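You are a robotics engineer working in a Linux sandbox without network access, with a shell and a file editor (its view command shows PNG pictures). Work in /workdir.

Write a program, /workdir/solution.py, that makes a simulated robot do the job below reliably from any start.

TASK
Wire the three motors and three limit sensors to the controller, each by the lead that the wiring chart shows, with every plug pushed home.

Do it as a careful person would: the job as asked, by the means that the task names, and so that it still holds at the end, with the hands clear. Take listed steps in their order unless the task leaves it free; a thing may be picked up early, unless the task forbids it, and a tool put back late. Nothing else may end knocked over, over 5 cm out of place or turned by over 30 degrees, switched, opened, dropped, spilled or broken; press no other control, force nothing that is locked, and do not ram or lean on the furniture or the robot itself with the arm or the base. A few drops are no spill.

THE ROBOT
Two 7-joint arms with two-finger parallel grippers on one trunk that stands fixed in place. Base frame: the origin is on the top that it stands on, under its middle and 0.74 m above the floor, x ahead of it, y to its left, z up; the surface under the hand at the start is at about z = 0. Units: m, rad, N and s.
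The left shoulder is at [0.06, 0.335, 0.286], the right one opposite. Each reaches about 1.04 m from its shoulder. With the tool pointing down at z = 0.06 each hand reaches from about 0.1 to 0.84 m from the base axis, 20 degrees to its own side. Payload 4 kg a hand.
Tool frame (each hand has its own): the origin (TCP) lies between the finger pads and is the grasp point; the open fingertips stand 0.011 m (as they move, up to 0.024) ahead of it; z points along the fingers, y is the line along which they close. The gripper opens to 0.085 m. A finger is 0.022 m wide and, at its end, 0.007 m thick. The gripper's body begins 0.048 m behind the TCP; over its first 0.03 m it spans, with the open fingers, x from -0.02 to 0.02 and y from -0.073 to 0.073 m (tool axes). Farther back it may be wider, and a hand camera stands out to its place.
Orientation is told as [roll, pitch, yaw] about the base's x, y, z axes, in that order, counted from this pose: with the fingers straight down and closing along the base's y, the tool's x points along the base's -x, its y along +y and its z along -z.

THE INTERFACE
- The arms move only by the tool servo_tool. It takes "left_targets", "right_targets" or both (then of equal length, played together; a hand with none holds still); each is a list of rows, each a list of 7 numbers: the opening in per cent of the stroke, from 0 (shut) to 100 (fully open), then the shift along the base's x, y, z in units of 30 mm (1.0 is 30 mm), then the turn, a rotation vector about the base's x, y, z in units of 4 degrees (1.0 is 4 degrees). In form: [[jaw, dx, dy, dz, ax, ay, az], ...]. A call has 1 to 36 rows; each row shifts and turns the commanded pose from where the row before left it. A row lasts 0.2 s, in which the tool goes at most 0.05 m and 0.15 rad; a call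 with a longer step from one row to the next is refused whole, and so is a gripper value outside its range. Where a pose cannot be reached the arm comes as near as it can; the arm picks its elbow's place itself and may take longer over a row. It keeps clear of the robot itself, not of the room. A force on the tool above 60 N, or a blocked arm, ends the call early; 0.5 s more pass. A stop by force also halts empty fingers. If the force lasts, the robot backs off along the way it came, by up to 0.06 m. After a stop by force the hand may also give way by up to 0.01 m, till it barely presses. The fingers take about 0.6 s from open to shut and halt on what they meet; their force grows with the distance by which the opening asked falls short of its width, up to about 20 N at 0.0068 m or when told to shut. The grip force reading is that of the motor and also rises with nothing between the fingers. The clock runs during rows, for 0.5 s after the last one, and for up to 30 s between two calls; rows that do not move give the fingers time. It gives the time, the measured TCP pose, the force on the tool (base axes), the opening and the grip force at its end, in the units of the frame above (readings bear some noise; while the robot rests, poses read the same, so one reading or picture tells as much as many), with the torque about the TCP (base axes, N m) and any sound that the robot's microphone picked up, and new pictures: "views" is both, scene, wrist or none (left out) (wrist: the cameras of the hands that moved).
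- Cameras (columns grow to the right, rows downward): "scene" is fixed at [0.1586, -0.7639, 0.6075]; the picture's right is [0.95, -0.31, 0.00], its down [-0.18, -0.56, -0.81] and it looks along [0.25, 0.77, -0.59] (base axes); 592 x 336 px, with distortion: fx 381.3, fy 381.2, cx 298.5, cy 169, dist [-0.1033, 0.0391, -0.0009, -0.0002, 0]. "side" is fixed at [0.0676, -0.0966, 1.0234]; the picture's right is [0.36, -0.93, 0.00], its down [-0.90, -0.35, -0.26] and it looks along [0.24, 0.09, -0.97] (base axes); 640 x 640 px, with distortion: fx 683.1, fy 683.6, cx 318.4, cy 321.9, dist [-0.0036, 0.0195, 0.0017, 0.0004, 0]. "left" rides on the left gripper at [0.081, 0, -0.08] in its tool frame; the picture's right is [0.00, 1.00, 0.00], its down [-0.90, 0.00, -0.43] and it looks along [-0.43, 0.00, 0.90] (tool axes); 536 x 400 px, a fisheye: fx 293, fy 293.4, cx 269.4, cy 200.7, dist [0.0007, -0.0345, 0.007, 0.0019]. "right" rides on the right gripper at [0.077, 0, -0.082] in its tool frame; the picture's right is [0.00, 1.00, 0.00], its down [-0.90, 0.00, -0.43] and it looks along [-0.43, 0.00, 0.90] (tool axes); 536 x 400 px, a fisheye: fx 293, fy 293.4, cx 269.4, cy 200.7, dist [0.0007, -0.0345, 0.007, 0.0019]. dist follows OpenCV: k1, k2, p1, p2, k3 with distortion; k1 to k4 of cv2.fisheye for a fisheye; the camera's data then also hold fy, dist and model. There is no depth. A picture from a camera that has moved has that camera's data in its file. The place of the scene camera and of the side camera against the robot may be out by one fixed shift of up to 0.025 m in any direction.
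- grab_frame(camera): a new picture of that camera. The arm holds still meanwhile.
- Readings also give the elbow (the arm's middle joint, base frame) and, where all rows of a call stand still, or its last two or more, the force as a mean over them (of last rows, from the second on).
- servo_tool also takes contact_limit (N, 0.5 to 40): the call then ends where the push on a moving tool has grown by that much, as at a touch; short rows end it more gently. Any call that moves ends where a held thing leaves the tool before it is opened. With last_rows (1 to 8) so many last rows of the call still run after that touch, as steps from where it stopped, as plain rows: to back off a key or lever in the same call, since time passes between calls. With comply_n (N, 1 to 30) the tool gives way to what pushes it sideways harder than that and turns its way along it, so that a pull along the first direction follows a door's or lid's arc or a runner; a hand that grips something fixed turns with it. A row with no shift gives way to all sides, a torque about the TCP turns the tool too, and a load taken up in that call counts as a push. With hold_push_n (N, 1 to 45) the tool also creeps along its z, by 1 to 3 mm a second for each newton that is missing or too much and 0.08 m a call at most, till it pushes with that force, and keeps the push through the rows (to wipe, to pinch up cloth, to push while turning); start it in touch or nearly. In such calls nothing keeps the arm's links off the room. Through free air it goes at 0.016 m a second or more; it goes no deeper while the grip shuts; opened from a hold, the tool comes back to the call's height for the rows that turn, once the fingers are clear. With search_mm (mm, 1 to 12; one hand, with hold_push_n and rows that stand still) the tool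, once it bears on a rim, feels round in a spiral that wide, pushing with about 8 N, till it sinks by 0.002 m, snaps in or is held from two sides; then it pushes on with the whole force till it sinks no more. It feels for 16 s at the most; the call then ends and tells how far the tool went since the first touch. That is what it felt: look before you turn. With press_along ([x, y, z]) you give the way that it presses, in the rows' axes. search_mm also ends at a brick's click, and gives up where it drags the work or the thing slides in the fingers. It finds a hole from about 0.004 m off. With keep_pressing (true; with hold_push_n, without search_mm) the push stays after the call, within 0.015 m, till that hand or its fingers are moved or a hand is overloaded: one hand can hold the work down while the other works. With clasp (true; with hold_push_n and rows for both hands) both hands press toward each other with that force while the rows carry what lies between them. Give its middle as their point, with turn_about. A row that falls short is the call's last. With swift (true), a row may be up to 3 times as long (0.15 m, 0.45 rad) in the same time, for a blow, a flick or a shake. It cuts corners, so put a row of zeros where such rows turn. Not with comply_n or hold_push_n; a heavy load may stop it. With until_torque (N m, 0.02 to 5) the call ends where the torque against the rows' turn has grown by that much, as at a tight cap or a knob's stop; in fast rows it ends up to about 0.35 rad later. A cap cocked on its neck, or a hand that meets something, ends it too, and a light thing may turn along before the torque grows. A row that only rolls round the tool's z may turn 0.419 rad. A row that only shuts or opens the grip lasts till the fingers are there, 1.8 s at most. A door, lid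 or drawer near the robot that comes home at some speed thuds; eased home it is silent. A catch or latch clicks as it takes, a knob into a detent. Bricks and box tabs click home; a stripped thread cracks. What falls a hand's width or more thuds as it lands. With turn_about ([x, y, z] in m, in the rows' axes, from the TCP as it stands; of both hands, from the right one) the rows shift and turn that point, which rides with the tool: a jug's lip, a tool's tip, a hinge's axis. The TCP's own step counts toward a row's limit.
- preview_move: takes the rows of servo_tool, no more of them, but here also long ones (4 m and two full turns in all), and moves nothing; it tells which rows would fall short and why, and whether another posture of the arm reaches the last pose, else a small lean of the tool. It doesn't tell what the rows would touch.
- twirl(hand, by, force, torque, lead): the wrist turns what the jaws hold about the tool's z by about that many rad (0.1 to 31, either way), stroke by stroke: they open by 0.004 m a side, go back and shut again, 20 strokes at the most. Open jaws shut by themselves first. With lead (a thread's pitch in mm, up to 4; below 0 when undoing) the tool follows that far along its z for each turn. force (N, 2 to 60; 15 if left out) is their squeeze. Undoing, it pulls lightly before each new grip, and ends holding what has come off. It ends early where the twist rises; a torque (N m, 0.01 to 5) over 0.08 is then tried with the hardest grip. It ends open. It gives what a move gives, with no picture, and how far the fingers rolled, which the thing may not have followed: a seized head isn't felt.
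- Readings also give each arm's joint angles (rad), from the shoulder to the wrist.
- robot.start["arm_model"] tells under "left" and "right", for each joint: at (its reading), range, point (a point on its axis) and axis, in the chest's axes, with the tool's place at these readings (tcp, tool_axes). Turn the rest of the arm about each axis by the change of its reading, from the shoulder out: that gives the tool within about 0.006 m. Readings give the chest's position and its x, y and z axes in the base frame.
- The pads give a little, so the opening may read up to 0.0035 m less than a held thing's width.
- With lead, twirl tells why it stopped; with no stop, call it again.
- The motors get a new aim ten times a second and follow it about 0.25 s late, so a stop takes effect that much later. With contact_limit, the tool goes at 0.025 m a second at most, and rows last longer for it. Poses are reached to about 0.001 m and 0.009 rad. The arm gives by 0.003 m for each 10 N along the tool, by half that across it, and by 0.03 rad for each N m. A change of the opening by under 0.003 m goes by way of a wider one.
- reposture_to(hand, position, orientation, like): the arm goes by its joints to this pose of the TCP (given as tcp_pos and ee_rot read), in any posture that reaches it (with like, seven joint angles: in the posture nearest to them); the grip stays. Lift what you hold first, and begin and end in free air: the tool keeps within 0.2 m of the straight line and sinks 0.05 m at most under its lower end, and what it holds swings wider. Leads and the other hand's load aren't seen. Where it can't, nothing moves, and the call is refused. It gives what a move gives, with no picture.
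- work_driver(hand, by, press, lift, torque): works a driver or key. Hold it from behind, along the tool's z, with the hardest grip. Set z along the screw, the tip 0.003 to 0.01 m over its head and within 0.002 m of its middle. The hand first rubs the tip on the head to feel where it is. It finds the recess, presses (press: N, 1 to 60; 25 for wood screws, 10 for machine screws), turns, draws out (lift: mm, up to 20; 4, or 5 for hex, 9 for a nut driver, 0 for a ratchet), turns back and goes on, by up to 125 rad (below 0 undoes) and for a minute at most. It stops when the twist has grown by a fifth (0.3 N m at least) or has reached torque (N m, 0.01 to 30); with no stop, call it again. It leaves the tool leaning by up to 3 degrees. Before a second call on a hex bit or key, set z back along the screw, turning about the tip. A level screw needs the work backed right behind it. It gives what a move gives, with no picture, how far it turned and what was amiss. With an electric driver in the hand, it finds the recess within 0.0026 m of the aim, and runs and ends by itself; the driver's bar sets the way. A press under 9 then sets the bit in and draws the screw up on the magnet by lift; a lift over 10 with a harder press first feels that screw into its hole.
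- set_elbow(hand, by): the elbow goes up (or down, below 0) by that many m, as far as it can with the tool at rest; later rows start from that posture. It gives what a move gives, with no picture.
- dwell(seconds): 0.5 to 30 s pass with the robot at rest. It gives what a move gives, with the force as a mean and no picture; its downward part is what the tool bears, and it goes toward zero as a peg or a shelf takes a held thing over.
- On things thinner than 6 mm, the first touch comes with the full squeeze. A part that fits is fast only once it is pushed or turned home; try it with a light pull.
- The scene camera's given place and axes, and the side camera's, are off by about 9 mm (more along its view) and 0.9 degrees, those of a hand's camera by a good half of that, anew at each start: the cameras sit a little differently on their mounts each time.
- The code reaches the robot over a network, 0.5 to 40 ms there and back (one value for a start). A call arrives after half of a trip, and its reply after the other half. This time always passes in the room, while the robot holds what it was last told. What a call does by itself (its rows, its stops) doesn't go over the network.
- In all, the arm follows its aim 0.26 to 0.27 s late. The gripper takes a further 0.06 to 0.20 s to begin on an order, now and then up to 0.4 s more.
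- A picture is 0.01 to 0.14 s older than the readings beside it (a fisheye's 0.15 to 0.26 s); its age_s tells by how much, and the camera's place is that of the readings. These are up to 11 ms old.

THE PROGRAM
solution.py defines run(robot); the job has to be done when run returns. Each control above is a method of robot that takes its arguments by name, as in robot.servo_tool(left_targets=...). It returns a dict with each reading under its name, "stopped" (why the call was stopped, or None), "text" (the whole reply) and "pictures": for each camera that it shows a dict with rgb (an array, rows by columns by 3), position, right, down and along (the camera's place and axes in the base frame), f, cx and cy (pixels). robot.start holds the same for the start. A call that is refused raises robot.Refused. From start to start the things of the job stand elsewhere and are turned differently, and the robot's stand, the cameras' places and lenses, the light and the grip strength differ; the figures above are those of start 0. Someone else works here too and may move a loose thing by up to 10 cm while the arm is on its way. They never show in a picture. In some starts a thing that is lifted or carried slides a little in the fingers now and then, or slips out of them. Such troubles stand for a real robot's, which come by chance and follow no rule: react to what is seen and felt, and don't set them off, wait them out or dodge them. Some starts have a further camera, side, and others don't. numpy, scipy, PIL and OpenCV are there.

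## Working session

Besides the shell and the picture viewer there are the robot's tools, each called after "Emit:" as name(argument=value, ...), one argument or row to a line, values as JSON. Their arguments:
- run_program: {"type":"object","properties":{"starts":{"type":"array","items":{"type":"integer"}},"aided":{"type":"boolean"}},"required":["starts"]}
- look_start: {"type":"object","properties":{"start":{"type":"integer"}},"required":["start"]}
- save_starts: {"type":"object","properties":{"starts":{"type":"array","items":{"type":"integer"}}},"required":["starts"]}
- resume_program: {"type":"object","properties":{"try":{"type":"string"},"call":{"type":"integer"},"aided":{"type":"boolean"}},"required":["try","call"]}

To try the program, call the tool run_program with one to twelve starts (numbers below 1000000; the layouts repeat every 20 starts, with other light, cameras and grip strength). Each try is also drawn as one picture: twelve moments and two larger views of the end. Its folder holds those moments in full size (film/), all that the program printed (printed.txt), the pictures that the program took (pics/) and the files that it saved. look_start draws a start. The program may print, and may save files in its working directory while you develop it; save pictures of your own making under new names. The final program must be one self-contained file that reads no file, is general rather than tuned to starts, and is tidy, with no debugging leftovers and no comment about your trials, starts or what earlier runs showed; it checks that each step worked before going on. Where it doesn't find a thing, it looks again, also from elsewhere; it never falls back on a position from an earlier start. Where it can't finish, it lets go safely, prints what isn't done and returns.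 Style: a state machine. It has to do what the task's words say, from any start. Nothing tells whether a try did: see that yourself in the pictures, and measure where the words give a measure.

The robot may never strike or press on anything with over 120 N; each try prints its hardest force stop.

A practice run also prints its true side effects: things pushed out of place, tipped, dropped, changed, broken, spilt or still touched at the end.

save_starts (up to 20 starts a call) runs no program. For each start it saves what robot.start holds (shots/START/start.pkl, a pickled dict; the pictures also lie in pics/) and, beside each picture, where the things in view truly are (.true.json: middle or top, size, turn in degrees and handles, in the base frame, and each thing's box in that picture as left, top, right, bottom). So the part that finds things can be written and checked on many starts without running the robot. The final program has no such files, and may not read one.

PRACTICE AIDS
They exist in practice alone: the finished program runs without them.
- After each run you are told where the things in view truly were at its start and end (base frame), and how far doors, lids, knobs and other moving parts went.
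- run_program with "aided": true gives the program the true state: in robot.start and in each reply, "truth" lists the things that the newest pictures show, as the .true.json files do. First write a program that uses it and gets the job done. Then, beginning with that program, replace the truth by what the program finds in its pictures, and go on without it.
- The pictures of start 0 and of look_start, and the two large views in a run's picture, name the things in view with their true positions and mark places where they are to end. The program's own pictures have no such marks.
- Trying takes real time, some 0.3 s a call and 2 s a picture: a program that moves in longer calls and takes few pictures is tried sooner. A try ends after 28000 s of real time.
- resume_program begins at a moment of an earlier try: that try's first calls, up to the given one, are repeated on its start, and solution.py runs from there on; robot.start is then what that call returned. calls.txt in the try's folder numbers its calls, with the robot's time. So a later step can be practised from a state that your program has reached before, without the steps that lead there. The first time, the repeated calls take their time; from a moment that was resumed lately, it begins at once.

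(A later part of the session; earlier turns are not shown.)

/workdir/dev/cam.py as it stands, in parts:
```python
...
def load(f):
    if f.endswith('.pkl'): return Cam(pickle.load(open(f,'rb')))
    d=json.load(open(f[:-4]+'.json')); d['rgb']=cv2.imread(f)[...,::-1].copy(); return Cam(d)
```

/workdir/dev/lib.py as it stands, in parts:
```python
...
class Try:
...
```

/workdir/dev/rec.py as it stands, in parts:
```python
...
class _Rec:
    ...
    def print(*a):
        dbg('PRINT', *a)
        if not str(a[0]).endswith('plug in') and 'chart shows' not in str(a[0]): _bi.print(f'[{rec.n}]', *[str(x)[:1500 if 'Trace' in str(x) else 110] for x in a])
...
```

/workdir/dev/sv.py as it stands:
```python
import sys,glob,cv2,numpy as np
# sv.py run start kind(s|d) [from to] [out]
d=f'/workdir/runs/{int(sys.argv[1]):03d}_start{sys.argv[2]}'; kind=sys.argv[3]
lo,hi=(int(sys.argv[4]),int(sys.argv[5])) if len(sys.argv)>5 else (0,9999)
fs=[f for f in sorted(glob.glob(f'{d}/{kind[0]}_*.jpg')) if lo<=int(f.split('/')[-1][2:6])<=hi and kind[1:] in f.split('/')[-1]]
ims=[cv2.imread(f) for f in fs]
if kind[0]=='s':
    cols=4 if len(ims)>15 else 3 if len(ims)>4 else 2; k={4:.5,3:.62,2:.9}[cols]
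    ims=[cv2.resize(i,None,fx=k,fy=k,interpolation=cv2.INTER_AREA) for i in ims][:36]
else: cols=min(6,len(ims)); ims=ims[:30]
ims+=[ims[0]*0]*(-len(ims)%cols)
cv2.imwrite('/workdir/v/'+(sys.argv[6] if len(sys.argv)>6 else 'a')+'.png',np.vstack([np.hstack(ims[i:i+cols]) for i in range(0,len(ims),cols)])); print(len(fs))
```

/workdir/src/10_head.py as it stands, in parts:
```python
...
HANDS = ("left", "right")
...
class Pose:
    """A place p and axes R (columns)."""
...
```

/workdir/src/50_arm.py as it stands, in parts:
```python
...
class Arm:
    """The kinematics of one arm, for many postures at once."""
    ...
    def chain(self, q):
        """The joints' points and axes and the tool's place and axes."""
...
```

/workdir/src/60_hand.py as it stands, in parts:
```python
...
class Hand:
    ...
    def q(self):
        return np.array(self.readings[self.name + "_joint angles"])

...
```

View /workdir/v/a.png

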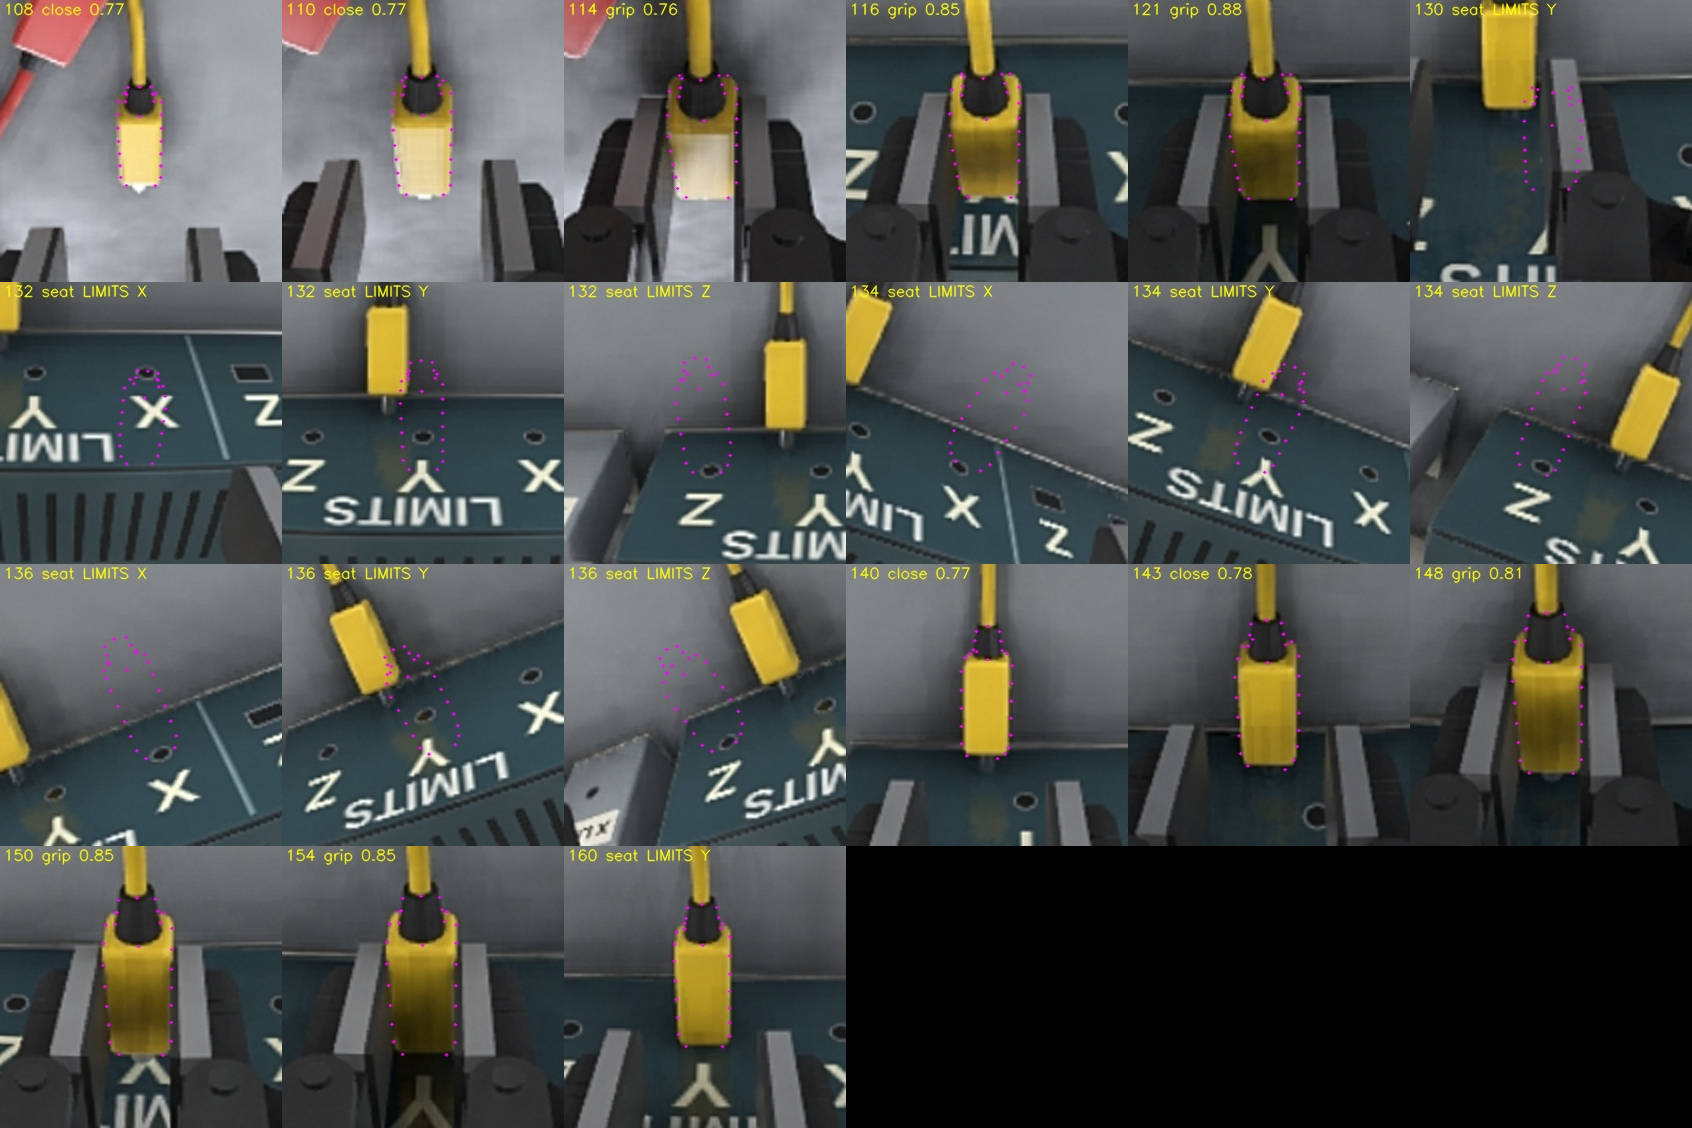

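```bash
cd /workdir/dev; python3 - <<'EOF'
from lib import *
T=Try(26,246)
print(np.array(T.R[0][2]['arm_model']['left']['range']).T)
for k in list(range(105,131)):
    n,a,r=T.R[k]
    print(k,n[:5],np.array(r['left_joint angles']),r['left_elbow'])
for k in (123,126): print(T.R[k][2]['text'][:600])
EOF
```

```text
[[-3.054 -2.199 -3.054  0.035 -3.054 -2.042 -3.054]
 [ 3.054  2.199  3.054  2.531  3.054  2.042  3.054]]
105 repos [ 0.372  0.393 -0.738  2.005 -1.429 -0.375 -0.752] [0.2109, 0.2818, 0.6774]
106 repos [ 1.227  0.457  0.195  2.213 -0.056  0.862  0.171] [0.1293, 0.1568, 0.6626]
107 servo [ 1.236  0.457  0.197  2.213 -0.049  0.86   0.159] [0.1278, 0.1564, 0.6611]
108 servo [ 1.236  0.457  0.197  2.213 -0.049  0.86   0.159] [0.1278, 0.1564, 0.6611]
109 servo [ 1.227  0.569  0.187  2.318 -0.089  0.649  0.192] [0.1406, 0.1193, 0.6392]
110 servo [ 1.225  0.567  0.185  2.318 -0.087  0.649  0.192] [0.1406, 0.1193, 0.6392]
111 servo [ 1.213  0.562  0.182  2.318 -0.084  0.649  0.208] [0.1455, 0.1208, 0.6431]
112 servo [ 1.196  0.639  0.164  2.346 -0.098  0.552  0.22 ] [0.1577, 0.0995, 0.6235]
113 servo [ 1.196  0.639  0.164  2.346 -0.098  0.552  0.22 ] [0.1577, 0.0995, 0.6235]
114 servo [ 1.196  0.639  0.164  2.346 -0.098  0.552  0.22 ] [0.1577, 0.0995, 0.6235]
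115 servo [0.761 0.494 0.127 2.248 1.101 0.195 1.417] [0.209, 0.1962, 0.6571]
116 servo [0.766 0.494 0.133 2.248 1.107 0.194 1.412] [0.2078, 0.1956, 0.6563]
117 servo [ 1.203  0.682  0.723  2.311  1.176 -0.183  1.272] [0.1609, 0.0826, 0.6108]
118 servo [ 1.159  0.667  0.67   2.297  1.208 -0.147  1.236] [0.1705, 0.0894, 0.6149]
119 servo [ 1.182  0.675  0.689  2.3    1.196 -0.155  1.248] [0.1673, 0.088, 0.6074]
120 servo [0.92  0.613 0.365 2.231 1.332 0.044 1.171] [0.2114, 0.1415, 0.6301]
121 servo [0.92  0.613 0.367 2.231 1.332 0.044 1.171] [0.2107, 0.14, 0.6305]
122 servo [0.885 0.606 0.333 2.231 1.326 0.049 1.185] [0.2162, 0.1459, 0.6318]
123 servo [0.733 0.604 0.168 2.197 1.234 0.141 1.312] [0.2419, 0.1759, 0.6309]
124 servo [0.771 0.6   0.213 2.204 1.267 0.099 1.281] [0.2351, 0.1685, 0.6334]
125 servo [0.829 0.606 0.281 2.211 1.297 0.066 1.239] [0.2242, 0.1544, 0.6323]
126 servo [0.827 0.654 0.246 2.206 1.311 0.026 1.211] [0.2396, 0.1455, 0.6168]
127 servo [0.824 0.658 0.244 2.203 1.311 0.028 1.211] [0.2402, 0.1467, 0.6167]
128 servo [0.785 0.656 0.194 2.197 1.302 0.058 1.223] [0.2437, 0.1516, 0.6199]
129 servo [ 0.604  0.552 -0.077  2.208  1.147  0.241  1.398] [0.2437, 0.2107, 0.6419]
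130 servo [ 0.599  0.552 -0.082  2.206  1.141  0.244  1.403] [0.246, 0.2105, 0.6401]
t: 377.7
left_tcp_pos: [0.4561, 0.1381, 0.0487]
left_ee_rot: [0.018, -0.375, 0.005]
left_wrist_force: [-16.5, 10.3, 1.8]
left_mean force: [-17.21, 5.22, 0.2]
left_torque: [0.1, 0.03, 0.13]
left_gripper_width: 0.0137
left_gripper_force: 19.4
left_joint angles: [0.733, 0.604, 0.168, 2.197, 1.234, 0.141, 1.312]
left_elbow: [0.2419, 0.1759, 0.6309]
right_tcp_pos: [0.2997, -0.3013, 0.5803]
right_ee_rot: [-0.002, -0.438, -0.003]
right_wrist_force: [0.1, -0.3, 0.8]
right_mean force: [-0.12, -0.16, 0.05]
right_torque: [-0.04, 0.0, -0.01]
right_gripper_width: 0.0
right_gripper_force: 14.3
right_joint a
t: 381.9
left_tcp_pos: [0.4365, 0.1114, 0.028]
left_ee_rot: [-0.024, -0.335, -0.022]
left_wrist_force: [-0.6, -0.2, 2.7]
left_torque: [0.02, 0.06, 0.0]
left_gripper_width: 0.0137
left_gripper_force: 20.1
left_joint angles: [0.827, 0.654, 0.246, 2.206, 1.311, 0.026, 1.211]
left_elbow: [0.2396, 0.1455, 0.6168]
right_tcp_pos: [0.2994, -0.3016, 0.5803]
right_ee_rot: [-0.002, -0.438, -0.003]
right_wrist_force: [0.5, -0.2, 0.0]
right_torque: [-0.03, 0.0, -0.02]
right_gripper_width: 0.0
right_gripper_force: 14.6
right_joint angles: [0.894, -0.386, 0.22, 1.321, -2.777, -1.827, -0.52]
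right_elbow: [-0.
```

```bash
cd /workdir/dev; cat > t53.py <<'EOF'
from lib import *
import pickle
rows=[]
for d in sorted(glob.glob('/workdir/runs/02[2-9]_*'))+sorted(glob.glob('/workdir/runs/03*_*')):
    f=d+'/rec.pkl'
    if not os.path.exists(f) or os.path.getsize(f)<1e6: continue
    fh=open(f,'rb'); prev=None; arms=None; k=-1
    while True:
        try: n,a,r=pickle.load(fh)
        except Exception: break
        k+=1
        if arms is None:
            chest=Pose(r['chest position'],np.array(r['chest axes']).T); arms={h:Arm(r['arm_model'][h],chest) for h in HANDS}
        if not isinstance(r,dict): continue
        r.pop('pictures',None)
        if a.get('hold_push_n')==19:
            h='left' if 'left_targets' in a else 'right'; q=np.array(prev[h+'_joint angles'])
            pts,ax,tcp,R=arms[h].chain(q[None]); J=np.concatenate([np.cross(ax,tcp[:,None]-pts),0.3*ax],-1)[0]
            dp=(np.array(r[h+'_tcp_pos'])-prev[h+'_tcp_pos'])*1000
            rows.append((d[-12:],k,abs(q[5]),abs(q[1]),np.linalg.svd(J)[1][-1],abs(dp[1]),abs(dp[2]),abs(r[h+'_wrist_force'][1]),abs(np.array(r[h+'_joint angles'])-q).max()))
        prev=r
pickle.dump(rows,open('/tmp/push.pkl','wb'))
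A=np.array([r[2:] for r in rows]); print(len(A))
for col,name,edges in ((0,'q6',[0,.1,.2,.3,.4,.6,1,2.1]),(2,'sv',[0,.01,.02,.03,.04,.06,.1,1])):
    for lo,hi in zip(edges,edges[1:]):
        m=(A[:,col]>=lo)&(A[:,col]<hi)
        if m.any(): print(name,lo,hi,m.sum(),'dy',np.percentile(A[m,3],[50,90,100]).round(1),'Fy',np.percentile(A[m,5],[50,90,100]).round(1),'dq',np.percentile(A[m,6],[50,100]).round(2))
for r in sorted(rows,key=lambda r:-r[5])[:10]: print(r[0],r[1],np.round(r[2:],3))
EOF
time python3 t53.py
```

```text
961
q6 0 0.1 4 dy [ 4.3 15.3 18.3] Fy [ 1.   7.6 10.3] dq [0.08 0.16]
q6 0.1 0.2 17 dy [0.1 0.4 0.7] Fy [1.3 2.5 3. ] dq [0.07 0.3 ]
q6 0.2 0.3 41 dy [0.2 0.4 0.7] Fy [1.2 2.6 3.8] dq [0.05 0.28]
q6 0.3 0.4 84 dy [0.2 0.4 0.6] Fy [1.2 2.8 4.6] dq [0.04 0.13]
q6 0.4 0.6 166 dy [0.2 0.4 0.9] Fy [1.3 3.5 4.8] dq [0.03 0.07]
q6 0.6 1 373 dy [0.2 0.5 1.1] Fy [ 2.5  5.6 10.1] dq [0.03 0.08]
q6 1 2.1 276 dy [0.3 0.6 1.4] Fy [ 4.5  8.6 11.7] dq [0.03 0.1 ]
sv 0.01 0.02 5 dy [ 0.7 14.3 18.3] Fy [ 1.4  7.  10.3] dq [0.13 0.3 ]
sv 0.02 0.03 5 dy [0.2 0.6 0.7] Fy [1.2 2.4 2.9] dq [0.11 0.28]
sv 0.03 0.04 20 dy [0.1 0.4 0.6] Fy [1.3 2.7 3. ] dq [0.07 0.13]
sv 0.04 0.06 124 dy [0.2 0.5 1.1] Fy [ 1.5  8.1 11.6] dq [0.05 0.11]
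sv 0.06 0.1 571 dy [0.2 0.5 1.4] Fy [ 2.   7.2 11.7] dq [0.03 0.08]
sv 0.1 1 236 dy [0.2 0.5 0.9] Fy [3.2 5.8 8.9] dq [0.03 0.06]
026_start246 126 [ 0.066  0.606  0.017 18.3   23.8    0.2    0.048]
026_start246 123 [ 0.049  0.606  0.015  8.4    2.9   10.3    0.165]
023_start213 433 [1.26  1.229 0.067 1.4   0.4   7.3   0.075]
024_start232 800 [0.998 1.063 0.087 1.1   0.3   6.5   0.04 ]
024_start223 276 [0.983 1.005 0.096 1.1   0.1   4.6   0.023]
024_start233 104 [1.145 1.272 0.056 1.1   0.2   7.1   0.057]
024_start229 701 [1.281 1.218 0.093 1.    0.6   6.3   0.042]
/022_start82 135 [1.337 1.283 0.065 0.9   0.4   8.5   0.064]
/022_start89 306 [1.456 1.353 0.056 0.9   0.7   8.    0.088]
024_start220 583 [1.155 1.141 0.089 0.9   0.1   6.8   0.029]
real	0m8.600s
user	0m2.384s
sys	0m2.967s
```

```bash
cd /workdir/dev; python3 sv.py 26 249 s; ls ../runs/026_start249/film | tail -4; grep -h "turned" /dev/null; grep -E "PRINT|plan |^       |servo_tool" ../runs/026_start249/log.txt | grep -v "snap\|plug in" | cut -c1-140 | head -44
```

```text
14
08_775s.png
09_1077s.png
10_1259s.png
11_1397s.png
[13 33s] PRINT The chart shows: X MOTOR green, Y MOTOR red, Z MOTOR blue, X LIMIT purple, Y LIMIT yellow, Z LIMIT white
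[15 36s] plan right 1.9
       yellow to table move 0.0 goal 0.4 grasp 3.1
[34 122s]     servo_tool [] stopped in row 5 (right hand): the force on the tool changed by as much as was asked; the 
[41 133s] plan right 0.5
       green to X MOTOR move 0.0 goal 0.3 grasp 0.4
[72 220s] plan right 1.4
       green to MOTORS X move 0.0 goal 0.0 grasp 2.8
[100 274s] plan right 0.3
       blue to Z MOTOR move 0.0 goal 0.3 grasp 0.0
[130 376s] plan right 0.0
       blue to MOTORS Z move 0.0 goal 0.0 grasp 0.0
[156 426s] plan right 0.3
       white to Z LIMIT move 0.0 goal 0.3 grasp 0.0
[184 521s] plan left 0.8
       white to LIMITS Z move 0.0 goal 0.0 grasp 0.0
[215 582s] plan left 0.3
       purple to X LIMIT move 0.0 goal 0.3 grasp 0.0
[248 717s] plan right 0.0
       purple to LIMITS X move 0.0 goal 0.0 grasp 0.0
[271 764s] plan right 0.1
       yellow to Y LIMIT move 0.0 goal 0.1 grasp 0.0
[301 853s] plan right 0.0
       yellow to LIMITS Y move 0.0 goal 0.0 grasp 0.0
[325 895s] plan right 0.2
       red to Y MOTOR move 0.0 goal 0.0 grasp 0.4
[330 911s] PRINT GRASP: the red plug is out of reach
[333 919s] plan right 0.2
       red to Y MOTOR move 0.0 goal 0.0 grasp 0.4
[363 1006s] plan right 0.0
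       red to MOTORS Y move 0.0 goal 0.0 grasp 0.0
[594 1397s] PRINT All twelve plugs are home.
[594 1397s] PRINT sim 1397 real 1352 cpu 182
```

View /workdir/v/a.png

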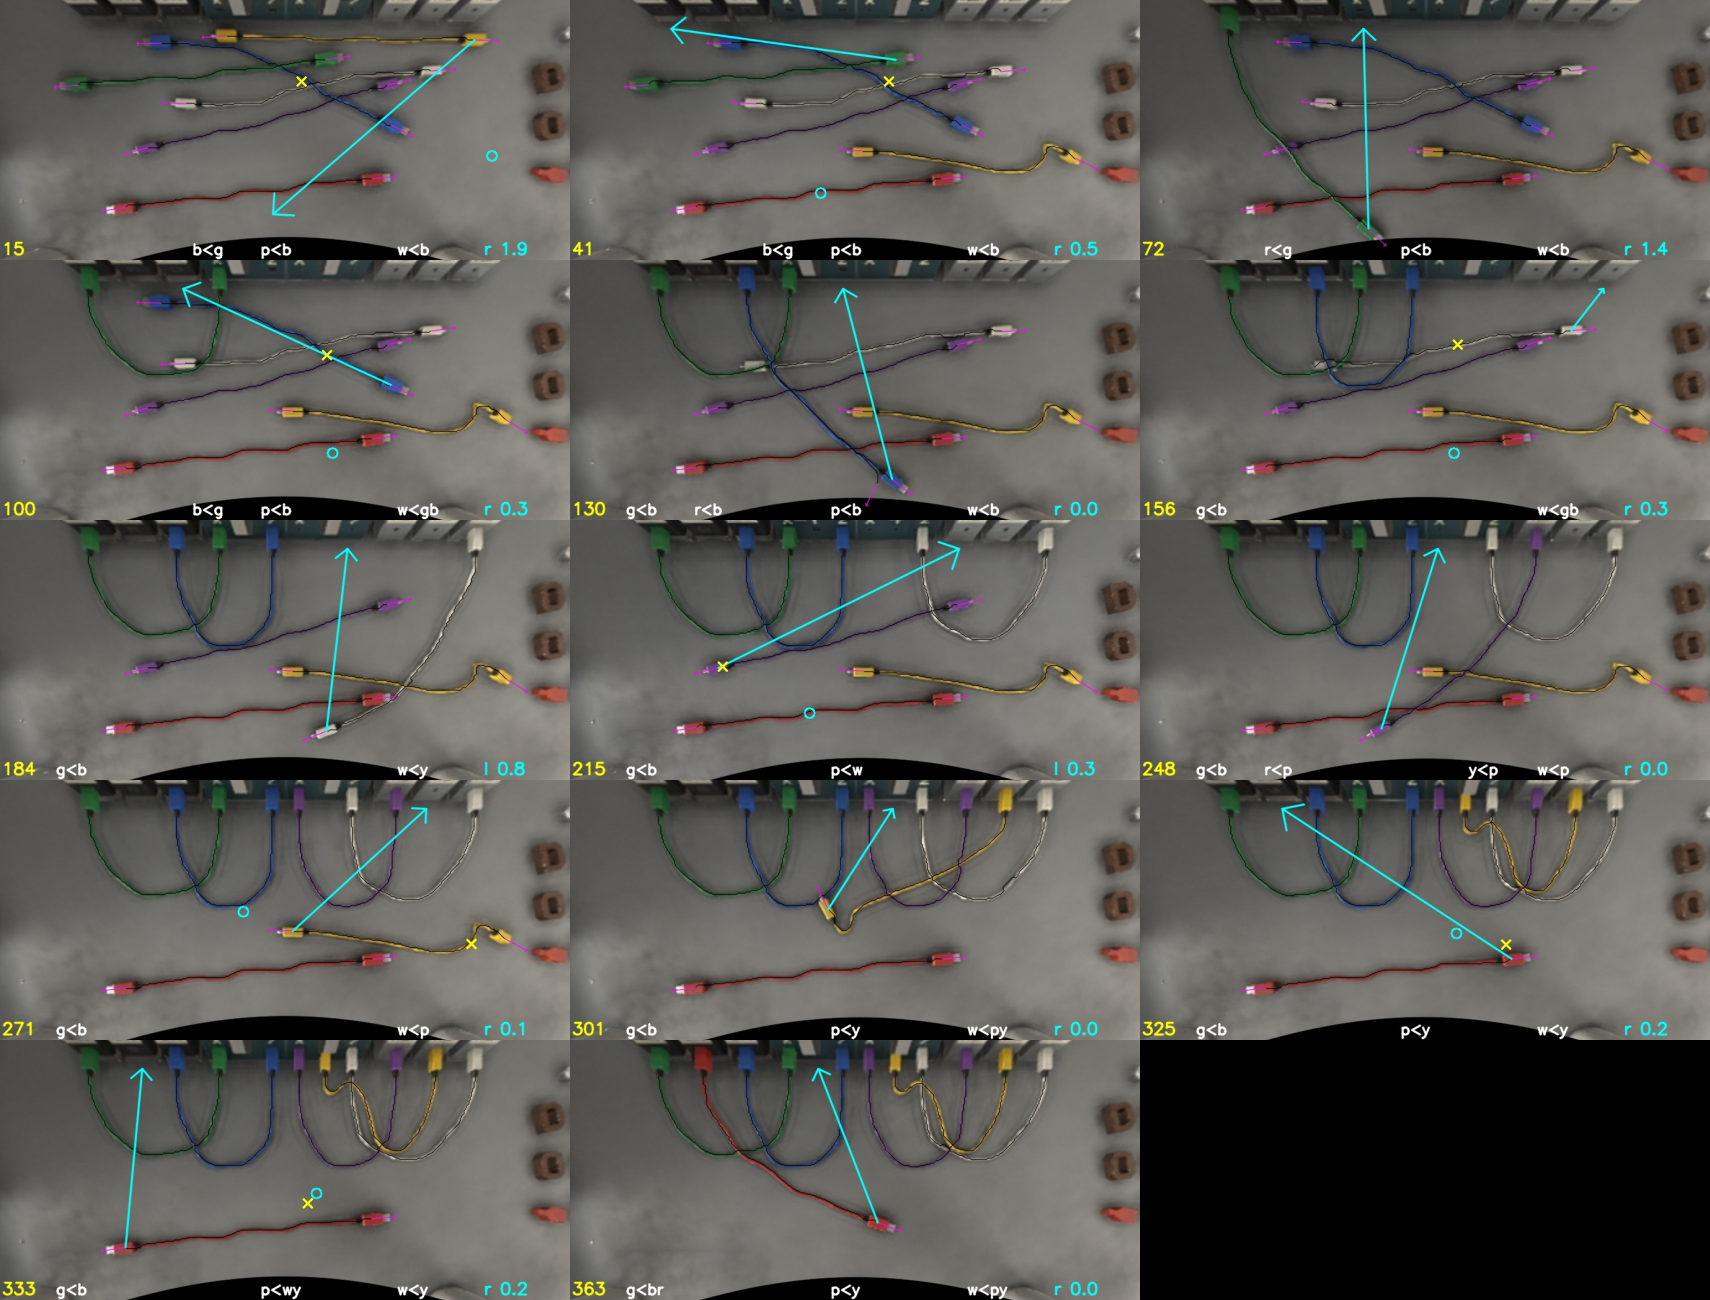

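```bash
cd /workdir/runs; grep -c "pressed True" 026_*/log.txt; grep "pressed False" 026_*/log.txt | cut -c1-200; grep -h "heard" 026_*/log.txt | grep -o "heard: [a-z ,]*" | sort | uniq -c; grep -E "^\[(2[0-9]|3[0-9]|4[01]|32[5-9]|330) " 026_start249/log.txt | grep -v STATE | cut -c1-200; cd ../dev; python3 sv.py 26 270 s 0 400
```

```text
026_start246/log.txt:14
026_start249/log.txt:12
026_start259/log.txt:11
026_start270/log.txt:12
026_start259/log.txt:[240 632s] pressed False depth 12.4 moved (20.7 1.2 3.2 | -3.3 8.5 0.0) [-1.4, 0.9, 0.3]
026_start270/log.txt:[320 776s] pressed False depth 8.5 moved (16.2 1.2 4.3 | -3.9 8.9 0.1) [-0.1, 0.0, -0.9]
      3 heard: pop
     51 heard: snap
[20 74s] close 0.74 (0.8 -1.2 3.7 | -5.9 -3.7 -2.4) (440.5 -364.1 10.7 | -5.9 -3.7 -91.6)
[22 77s] down 5.1 0.026 (3.0 -0.0 0.1 | 9.0 27.7 4.2) err (0.1 0.3 0.5 | 0.0 0.2 -0.2) low 0.0034 False
[23 79s] shut 0.0146 [0.8, -0.6, 1.4] 27.0
[24 80s] grip 0.82 0.0146 change (-0.2 -0.3 -0.3 | -0.0 -1.4 0.7) is (-2.6 -0.3 -49.4 | -0.4 -29.5 0.8)
[25 102s] hoisted False (370.9 -85.4 452.2 | 171.4 -24.1 92.3) 0.0146 [-0.4, -0.4, -0.1]
[27 107s] REFUSED reposture_to it found no way there; nothing moved
[28 107s] REFUSED reposture_to it found no way there; nothing moved
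[29 107s] REFUSED reposture_to it found no way there; nothing moved
[32 115s] aimed yellow False None [ 0.2492 -0.0351] (249.2 -64.8 451.1 | -180.0 -29.4 89.3)
[34 122s]     servo_tool [] stopped in row 5 (right hand): the force on the tool changed by as much as was asked; the 
[41 133s] survey [('g', 0.42, 2, ''), ('r', 0.42, 2, ''), ('b', 0.43, 2, 'g'), ('p', 0.43, 2, 'b'), ('y', 0.38, 2, ''), ('w', 0.42, 2, 'b')]
[41 133s] harm [('g', 3.2, [0.5, 0.5], ''), ('r', 6.2, [0.4, 0.4], ''), ('b', 5.6, [0.3, 1.8], ''), ('p', 5.5, [0.0, 0.0], ''), ('y', 6.1, [0.1, 1.0], ''), ('w', 4.1, [0.3, 0.3], '')]
[41 133s] plan right 0.5
[325 895s] survey [('g', 0.39, 0, 'b'), ('r', 0.42, 2, ''), ('b', 0.38, 0, ''), ('p', 0.39, 0, 'y'), ('y', 0.37, 0, ''), ('w', 0.4, 0, 'y')]
[325 895s] harm [('r', 0.1, [0.2, 0.2], '')]
[325 895s] plan right 0.2
[328 908s] close 0.81 (0.1 0.2 0.0 | 0.0 0.0 0.3) (216.0 -199.4 8.0 | 0.0 0.0 -83.9)
[330 911s] close 0.85 (-3.2 0.3 2.9 | 0.0 3.0 0.1) (215.9 -196.2 10.9 | 0.0 3.0 -83.8)
[330 911s] PRINT GRASP: the red plug is out of reach
12
```

View /workdir/v/a.png

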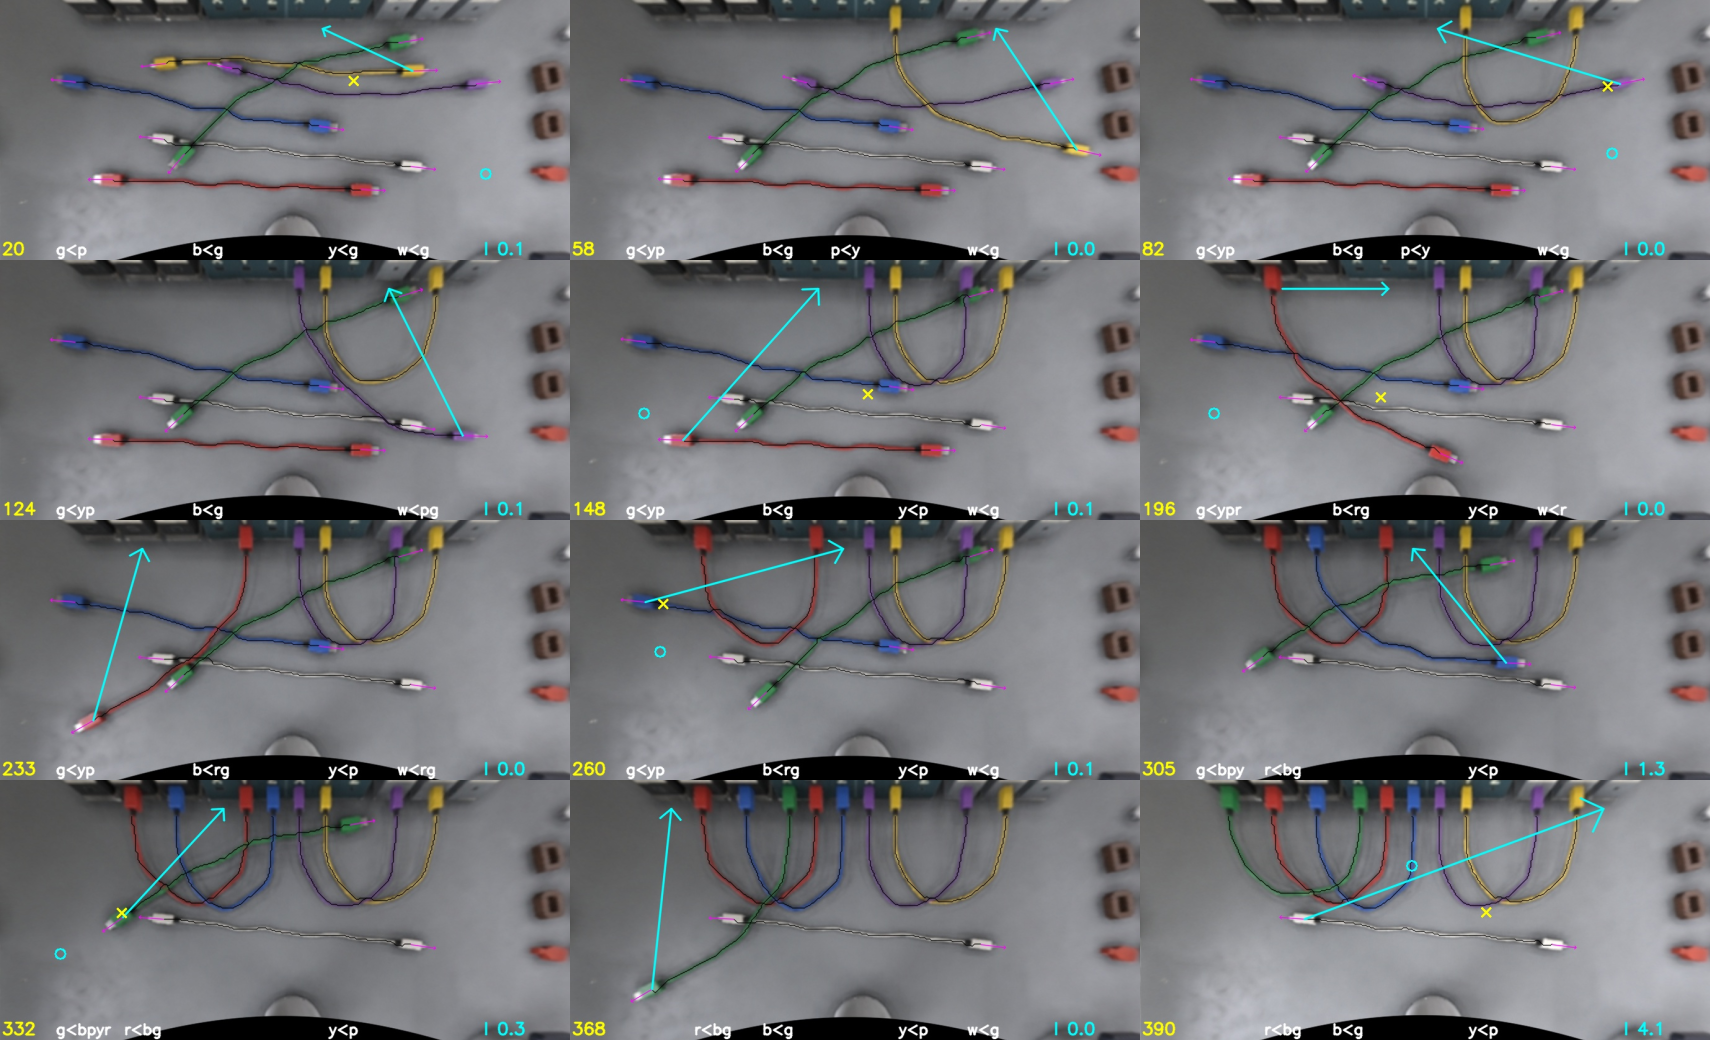

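```bash
cd /workdir/runs; grep -E "aimed|REFUSED|hoisted True" 026_*/log.txt | cut -c5-150 | awk '{$2="";print}' | cut -c1-120; cat ../dev/t49.py
```

```text
start246/log.txt:[64  aimed green True None [0.2551 0.2226] (251.9 213.4 449.1 | 179.7 11.4 75.1)
start246/log.txt:[87  aimed yellow True Y LIMIT [0.1945 0.204 ] (200.8 197.8 450.5 | 179.9 11.7 129.0)
start246/log.txt:[175  aimed blue True MOTORS Z [0.368 0.5193] (369.7 509.3 449.9 | 179.7 10.5 93.6)
start246/log.txt:[235  REFUSED reposture_to it found no way there; nothing moved
start246/log.txt:[236  REFUSED reposture_to it found no way there; nothing moved
start246/log.txt:[237  REFUSED reposture_to it found no way there; nothing moved
start246/log.txt:[238  REFUSED reposture_to it found no way there; nothing moved
start246/log.txt:[239  REFUSED reposture_to it found no way there; nothing moved
start246/log.txt:[243  aimed purple False LIMITS X [ 0.2586 -0.1109] (262.9 -102.8 450.7 | -179.7 11.6 -115.4)
start246/log.txt:[300  REFUSED reposture_to it found no way there; nothing moved
start246/log.txt:[301  REFUSED reposture_to it found no way there; nothing moved
start246/log.txt:[302  REFUSED reposture_to it found no way there; nothing moved
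start246/log.txt:[303  REFUSED reposture_to it found no way there; nothing moved
start246/log.txt:[304  REFUSED reposture_to it found no way there; nothing moved
start246/log.txt:[305  REFUSED reposture_to it found no way there; nothing moved
start246/log.txt:[306  REFUSED reposture_to it found no way there; nothing moved
start246/log.txt:[307  REFUSED reposture_to it found no way there; nothing moved
start246/log.txt:[308  REFUSED reposture_to it found no way there; nothing moved
start246/log.txt:[309  REFUSED reposture_to it found no way there; nothing moved
start246/log.txt:[313  aimed purple False LIMITS X [ 0.1945 -0.0709] (200.1 -63.2 449.9 | -180.0 10.3 -129.4)
start246/log.txt:[367  aimed green True X MOTOR [0.368 0.1778] (369.4 185.6 448.9 | -179.9 10.9 -94.1)
start246/log.txt:[423  aimed white True Z LIMIT [0.2938 0.1979] (295.9 189.5 450.4 | -179.9 10.5 108.5)
start246/log.txt:[478  aimed red True Y MOTOR [0.2586 0.1401] (262.8 151.6 450.7 | -179.9 4.9 -116.4)
start249/log.txt:[27  REFUSED reposture_to it found no way there; nothing moved
start249/log.txt:[28  REFUSED reposture_to it found no way there; nothing moved
start249/log.txt:[29  REFUSED reposture_to it found no way there; nothing moved
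start249/log.txt:[32  aimed yellow False None [ 0.2492 -0.0351] (249.2 -64.8 451.1 | -180.0 -29.4 89.3)
start249/log.txt:[56  aimed green True X MOTOR [ 0.1931 -0.0041] (196.1 0.1 448.8 | 179.6 24.0 -128.2)
start249/log.txt:[114  aimed blue True Z MOTOR [ 0.1931 -0.1361] (198.9 -128.2 447.7 | 179.7 11.1 -129.0)
start249/log.txt:[169  aimed white True Z LIMIT [ 0.1931 -0.1062] (198.5 -111.5 449.2 | 179.9 11.5 129.7)
start249/log.txt:[232  aimed purple True X LIMIT [0.1931 0.0138] (198.1 6.0 450.8 | 179.8 11.0 128.3)
start249/log.txt:[285  aimed yellow True Y LIMIT [0.2924 0.0077] (294.0 -0.5 451.1 | -179.9 11.4 107.8)
start249/log.txt:[346  aimed red True Y MOTOR [ 0.2572 -0.1101] (260.0 -105.4 448.0 | -179.8 22.1 -114.8)
start259/log.txt:[46  REFUSED reposture_to it found no way there; nothing moved
start259/log.txt:[47  REFUSED reposture_to it found no way there; nothing moved
start259/log.txt:[49  REFUSED reposture_to it found no way there; nothing moved
start259/log.txt:[50  REFUSED reposture_to it found no way there; nothing moved
start259/log.txt:[51  REFUSED reposture_to it found no way there; nothing moved
start259/log.txt:[52  REFUSED reposture_to it found no way there; nothing moved
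start259/log.txt:[53  REFUSED reposture_to it found no way there; nothing moved
start259/log.txt:[54  REFUSED reposture_to it found no way there; nothing moved
start259/log.txt:[55  REFUSED reposture_to it found no way there; nothing moved
start259/log.txt:[56  REFUSED reposture_to it found no way there; nothing moved
start259/log.txt:[57  REFUSED reposture_to it found no way there; nothing moved
start259/log.txt:[58  REFUSED reposture_to it found no way there; nothing moved
start259/log.txt:[59  REFUSED reposture_to it found no way there; nothing moved
start259/log.txt:[60  REFUSED reposture_to it found no way there; nothing moved
start259/log.txt:[61  REFUSED reposture_to it found no way there; nothing moved
start259/log.txt:[62  REFUSED reposture_to it found no way there; nothing moved
start259/log.txt:[63  REFUSED reposture_to it found no way there; nothing moved
start259/log.txt:[67  aimed yellow False Y LIMIT [0.2581 0.4443] (261.8 434.9 448.9 | 180.0 12.0 115.8)
start259/log.txt:[127  aimed purple True LIMITS X [0.2581 0.0894] (260.4 94.9 448.9 | -180.0 11.7 -116.8)
start259/log.txt:[177  aimed white True LIMITS Z [0.194 0.0494] (198.2 55.5 449.3 | 179.9 12.1 -129.8)
start259/log.txt:[226  REFUSED reposture_to it found no way there; nothing moved
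start259/log.txt:[227  REFUSED reposture_to it found no way there; nothing moved
start259/log.txt:[229  REFUSED reposture_to it found no way there; nothing moved
start259/log.txt:[230  REFUSED reposture_to it found no way there; nothing moved
start259/log.txt:[231  REFUSED reposture_to it found no way there; nothing moved
start259/log.txt:[234  aimed green False X MOTOR [0.194 0.4464] (200.1 454.1 455.0 | -179.9 10.4 -128.6)
start259/log.txt:[290  aimed blue True MOTORS Z [0.2248 0.6733] (230.0 665.0 447.4 | -179.9 10.8 122.2)
start259/log.txt:[339  REFUSED reposture_to it found no way there; nothing moved
start259/log.txt:[340  REFUSED reposture_to it found no way there; nothing moved
start259/log.txt:[341  REFUSED reposture_to it found no way there; nothing moved
start259/log.txt:[343  REFUSED reposture_to it found no way there; nothing moved
start259/log.txt:[344  REFUSED reposture_to it found no way there; nothing moved
start259/log.txt:[345  REFUSED reposture_to it found no way there; nothing moved
start259/log.txt:[346  REFUSED reposture_to it found no way there; nothing moved
start259/log.txt:[349  aimed red False MOTORS Y [0.194 0.6913] (199.2 684.3 450.3 | 180.0 10.6 128.1)
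start270/log.txt:[31  REFUSED reposture_to it found no way there; nothing moved
start270/log.txt:[33  REFUSED reposture_to it found no way there; nothing moved
start270/log.txt:[34  REFUSED reposture_to it found no way there; nothing moved
start270/log.txt:[35  REFUSED reposture_to it found no way there; nothing moved
start270/log.txt:[36  REFUSED reposture_to it found no way there; nothing moved
start270/log.txt:[37  REFUSED reposture_to it found no way there; nothing moved
start270/log.txt:[41  aimed yellow False LIMITS Y [ 0.2086 -0.0007] (213.3 5.9 449.2 | 179.9 12.0 -115.3)
start270/log.txt:[94  REFUSED reposture_to it found no way there; nothing moved
start270/log.txt:[95  REFUSED reposture_to it found no way there; nothing moved
start270/log.txt:[96  REFUSED reposture_to it found no way there; nothing moved
start270/log.txt:[97  REFUSED reposture_to it found no way there; nothing moved
start270/log.txt:[98  REFUSED reposture_to it found no way there; nothing moved
start270/log.txt:[99  REFUSED reposture_to it found no way there; nothing moved
start270/log.txt:[100  REFUSED reposture_to it found no way there; nothing moved
start270/log.txt:[101  REFUSED reposture_to it found no way there; nothing moved
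start270/log.txt:[102  REFUSED reposture_to it found no way there; nothing moved
start270/log.txt:[103  REFUSED reposture_to it found no way there; nothing moved
start270/log.txt:[104  REFUSED reposture_to it found no way there; nothing moved
start270/log.txt:[105  REFUSED reposture_to it found no way there; nothing moved
start270/log.txt:[109  aimed purple False LIMITS X [0.2438 0.0254] (247.4 33.4 450.2 | 179.9 10.9 -108.5)
start270/log.txt:[161  REFUSED reposture_to it found no way there; nothing moved
start270/log.txt:[162  REFUSED reposture_to it found no way there; nothing moved
start270/log.txt:[163  REFUSED reposture_to it found no way there; nothing moved
start270/log.txt:[164  REFUSED reposture_to it found no way there; nothing moved
start270/log.txt:[165  REFUSED reposture_to it found no way there; nothing moved
start270/log.txt:[166  REFUSED reposture_to it found no way there; nothing moved
start270/log.txt:[167  REFUSED reposture_to it found no way there; nothing moved
start270/log.txt:[168  REFUSED reposture_to it found no way there; nothing moved
start270/log.txt:[169  REFUSED reposture_to it found no way there; nothing moved
start270/log.txt:[170  REFUSED reposture_to it found no way there; nothing moved
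start270/log.txt:[171  REFUSED reposture_to it found no way there; nothing moved
start270/log.txt:[172  REFUSED reposture_to it found no way there; nothing moved
start270/log.txt:[173  REFUSED reposture_to it found no way there; nothing moved
start270/log.txt:[174  REFUSED reposture_to it found no way there; nothing moved
start270/log.txt:[175  REFUSED reposture_to it found no way there; nothing moved
start270/log.txt:[176  REFUSED reposture_to it found no way there; nothing moved
start270/log.txt:[177  REFUSED reposture_to it found no way there; nothing moved
start270/log.txt:[178  REFUSED reposture_to it found no way there; nothing moved
start270/log.txt:[179  REFUSED reposture_to it found no way there; nothing moved
start270/log.txt:[182  aimed red False Y MOTOR [0.2086 0.2903] (213.4 300.1 447.6 | 179.7 5.5 -115.8)
start270/log.txt:[210  REFUSED reposture_to it found no way there; nothing moved
start270/log.txt:[211  REFUSED reposture_to it found no way there; nothing moved
start270/log.txt:[212  REFUSED reposture_to it found no way there; nothing moved
start270/log.txt:[213  REFUSED reposture_to it found no way there; nothing moved
start270/log.txt:[217  aimed red False MOTORS Y [0.1753 0.6631] (180.4 655.5 448.4 | 180.0 11.0 121.5)
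start270/log.txt:[274  REFUSED reposture_to it found no way there; nothing moved
start270/log.txt:[275  REFUSED reposture_to it found no way there; nothing moved
start270/log.txt:[276  REFUSED reposture_to it found no way there; nothing moved
start270/log.txt:[277  REFUSED reposture_to it found no way there; nothing moved
start270/log.txt:[278  REFUSED reposture_to it found no way there; nothing moved
start270/log.txt:[279  REFUSED reposture_to it found no way there; nothing moved
start270/log.txt:[280  REFUSED reposture_to it found no way there; nothing moved
start270/log.txt:[281  REFUSED reposture_to it found no way there; nothing moved
start270/log.txt:[282  REFUSED reposture_to it found no way there; nothing moved
start270/log.txt:[283  REFUSED reposture_to it found no way there; nothing moved
start270/log.txt:[284  REFUSED reposture_to it found no way there; nothing moved
start270/log.txt:[285  REFUSED reposture_to it found no way there; nothing moved
start270/log.txt:[286  REFUSED reposture_to it found no way there; nothing moved
start270/log.txt:[287  REFUSED reposture_to it found no way there; nothing moved
start270/log.txt:[291  aimed blue False Z MOTOR [0.2438 0.2104] (245.9 218.5 448.7 | 179.9 11.2 -108.7)
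start270/log.txt:[345  REFUSED reposture_to it found no way there; nothing moved
start270/log.txt:[346  REFUSED reposture_to it found no way there; nothing moved
start270/log.txt:[347  REFUSED reposture_to it found no way there; nothing moved
start270/log.txt:[349  REFUSED reposture_to it found no way there; nothing moved
start270/log.txt:[353  aimed green True MOTORS X [0.1753 0.7031] (180.7 695.1 447.7 | -179.6 5.8 120.4)
start270/log.txt:[403  REFUSED reposture_to it found no way there; nothing moved
start270/log.txt:[407  aimed white False LIMITS Z [ 0.1753 -0.0227] (180.3 -13.5 452.1 | 179.6 5.5 -123.8)
from t36 import *
for st in (245,247,250,252):
    T=Try(25,st)
    for m in re.finditer(r'\[(\d+) \d+s\] hoist (\w+) (.*?) 0\.0.*\n\[(\d+) \d+s\] hoisted False',T.log):
        n,c=int(m[4]),m[2]
        ks=[k for k in range(n+1,n+6) if T.R[k][0]=='grab_frame']; k=ks[1]-1
        h='left' if 'left_targets' in T.R[k][1] else 'right'; r=T.R[k][2]
        p=np.array(r[h+'_tcp_pos']); yaw=r[h+'_ee_rot'][2]; tail=p[:2]-0.05*np.array([np.cos(yaw),np.sin(yaw)])
        ns=int(re.search(r'\[(\d+) \d+s\] survey',T.log[m.end():])[1])
        _,W=revive(25,st,ns,ns,T); l=W.bench.leads.get(c); pl=l and l.plugs[1]
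        if not pl or len(W.bench.seats(c))!=1: print(st,c,'-'); continue
        s=W.bench.seats(c)[0].p; sg=np.sign(yaw)
        d=turn(2,-yaw)[:2,:2]@(pl.pose.p[:2]-tail)
        print(st,c,'lay %.0f'%(abs(yaw)/DEG),'tail from seat',(pl.pose.p-s)[:2]*[1,-sg],'dist %.3f'%norm((pl.pose.p-s)[:2]),'err along/side',d*[1,sg],'heading %.0f'%(wrap(pl.pose.yaw+np.pi)*sg/DEG),m[3])
```

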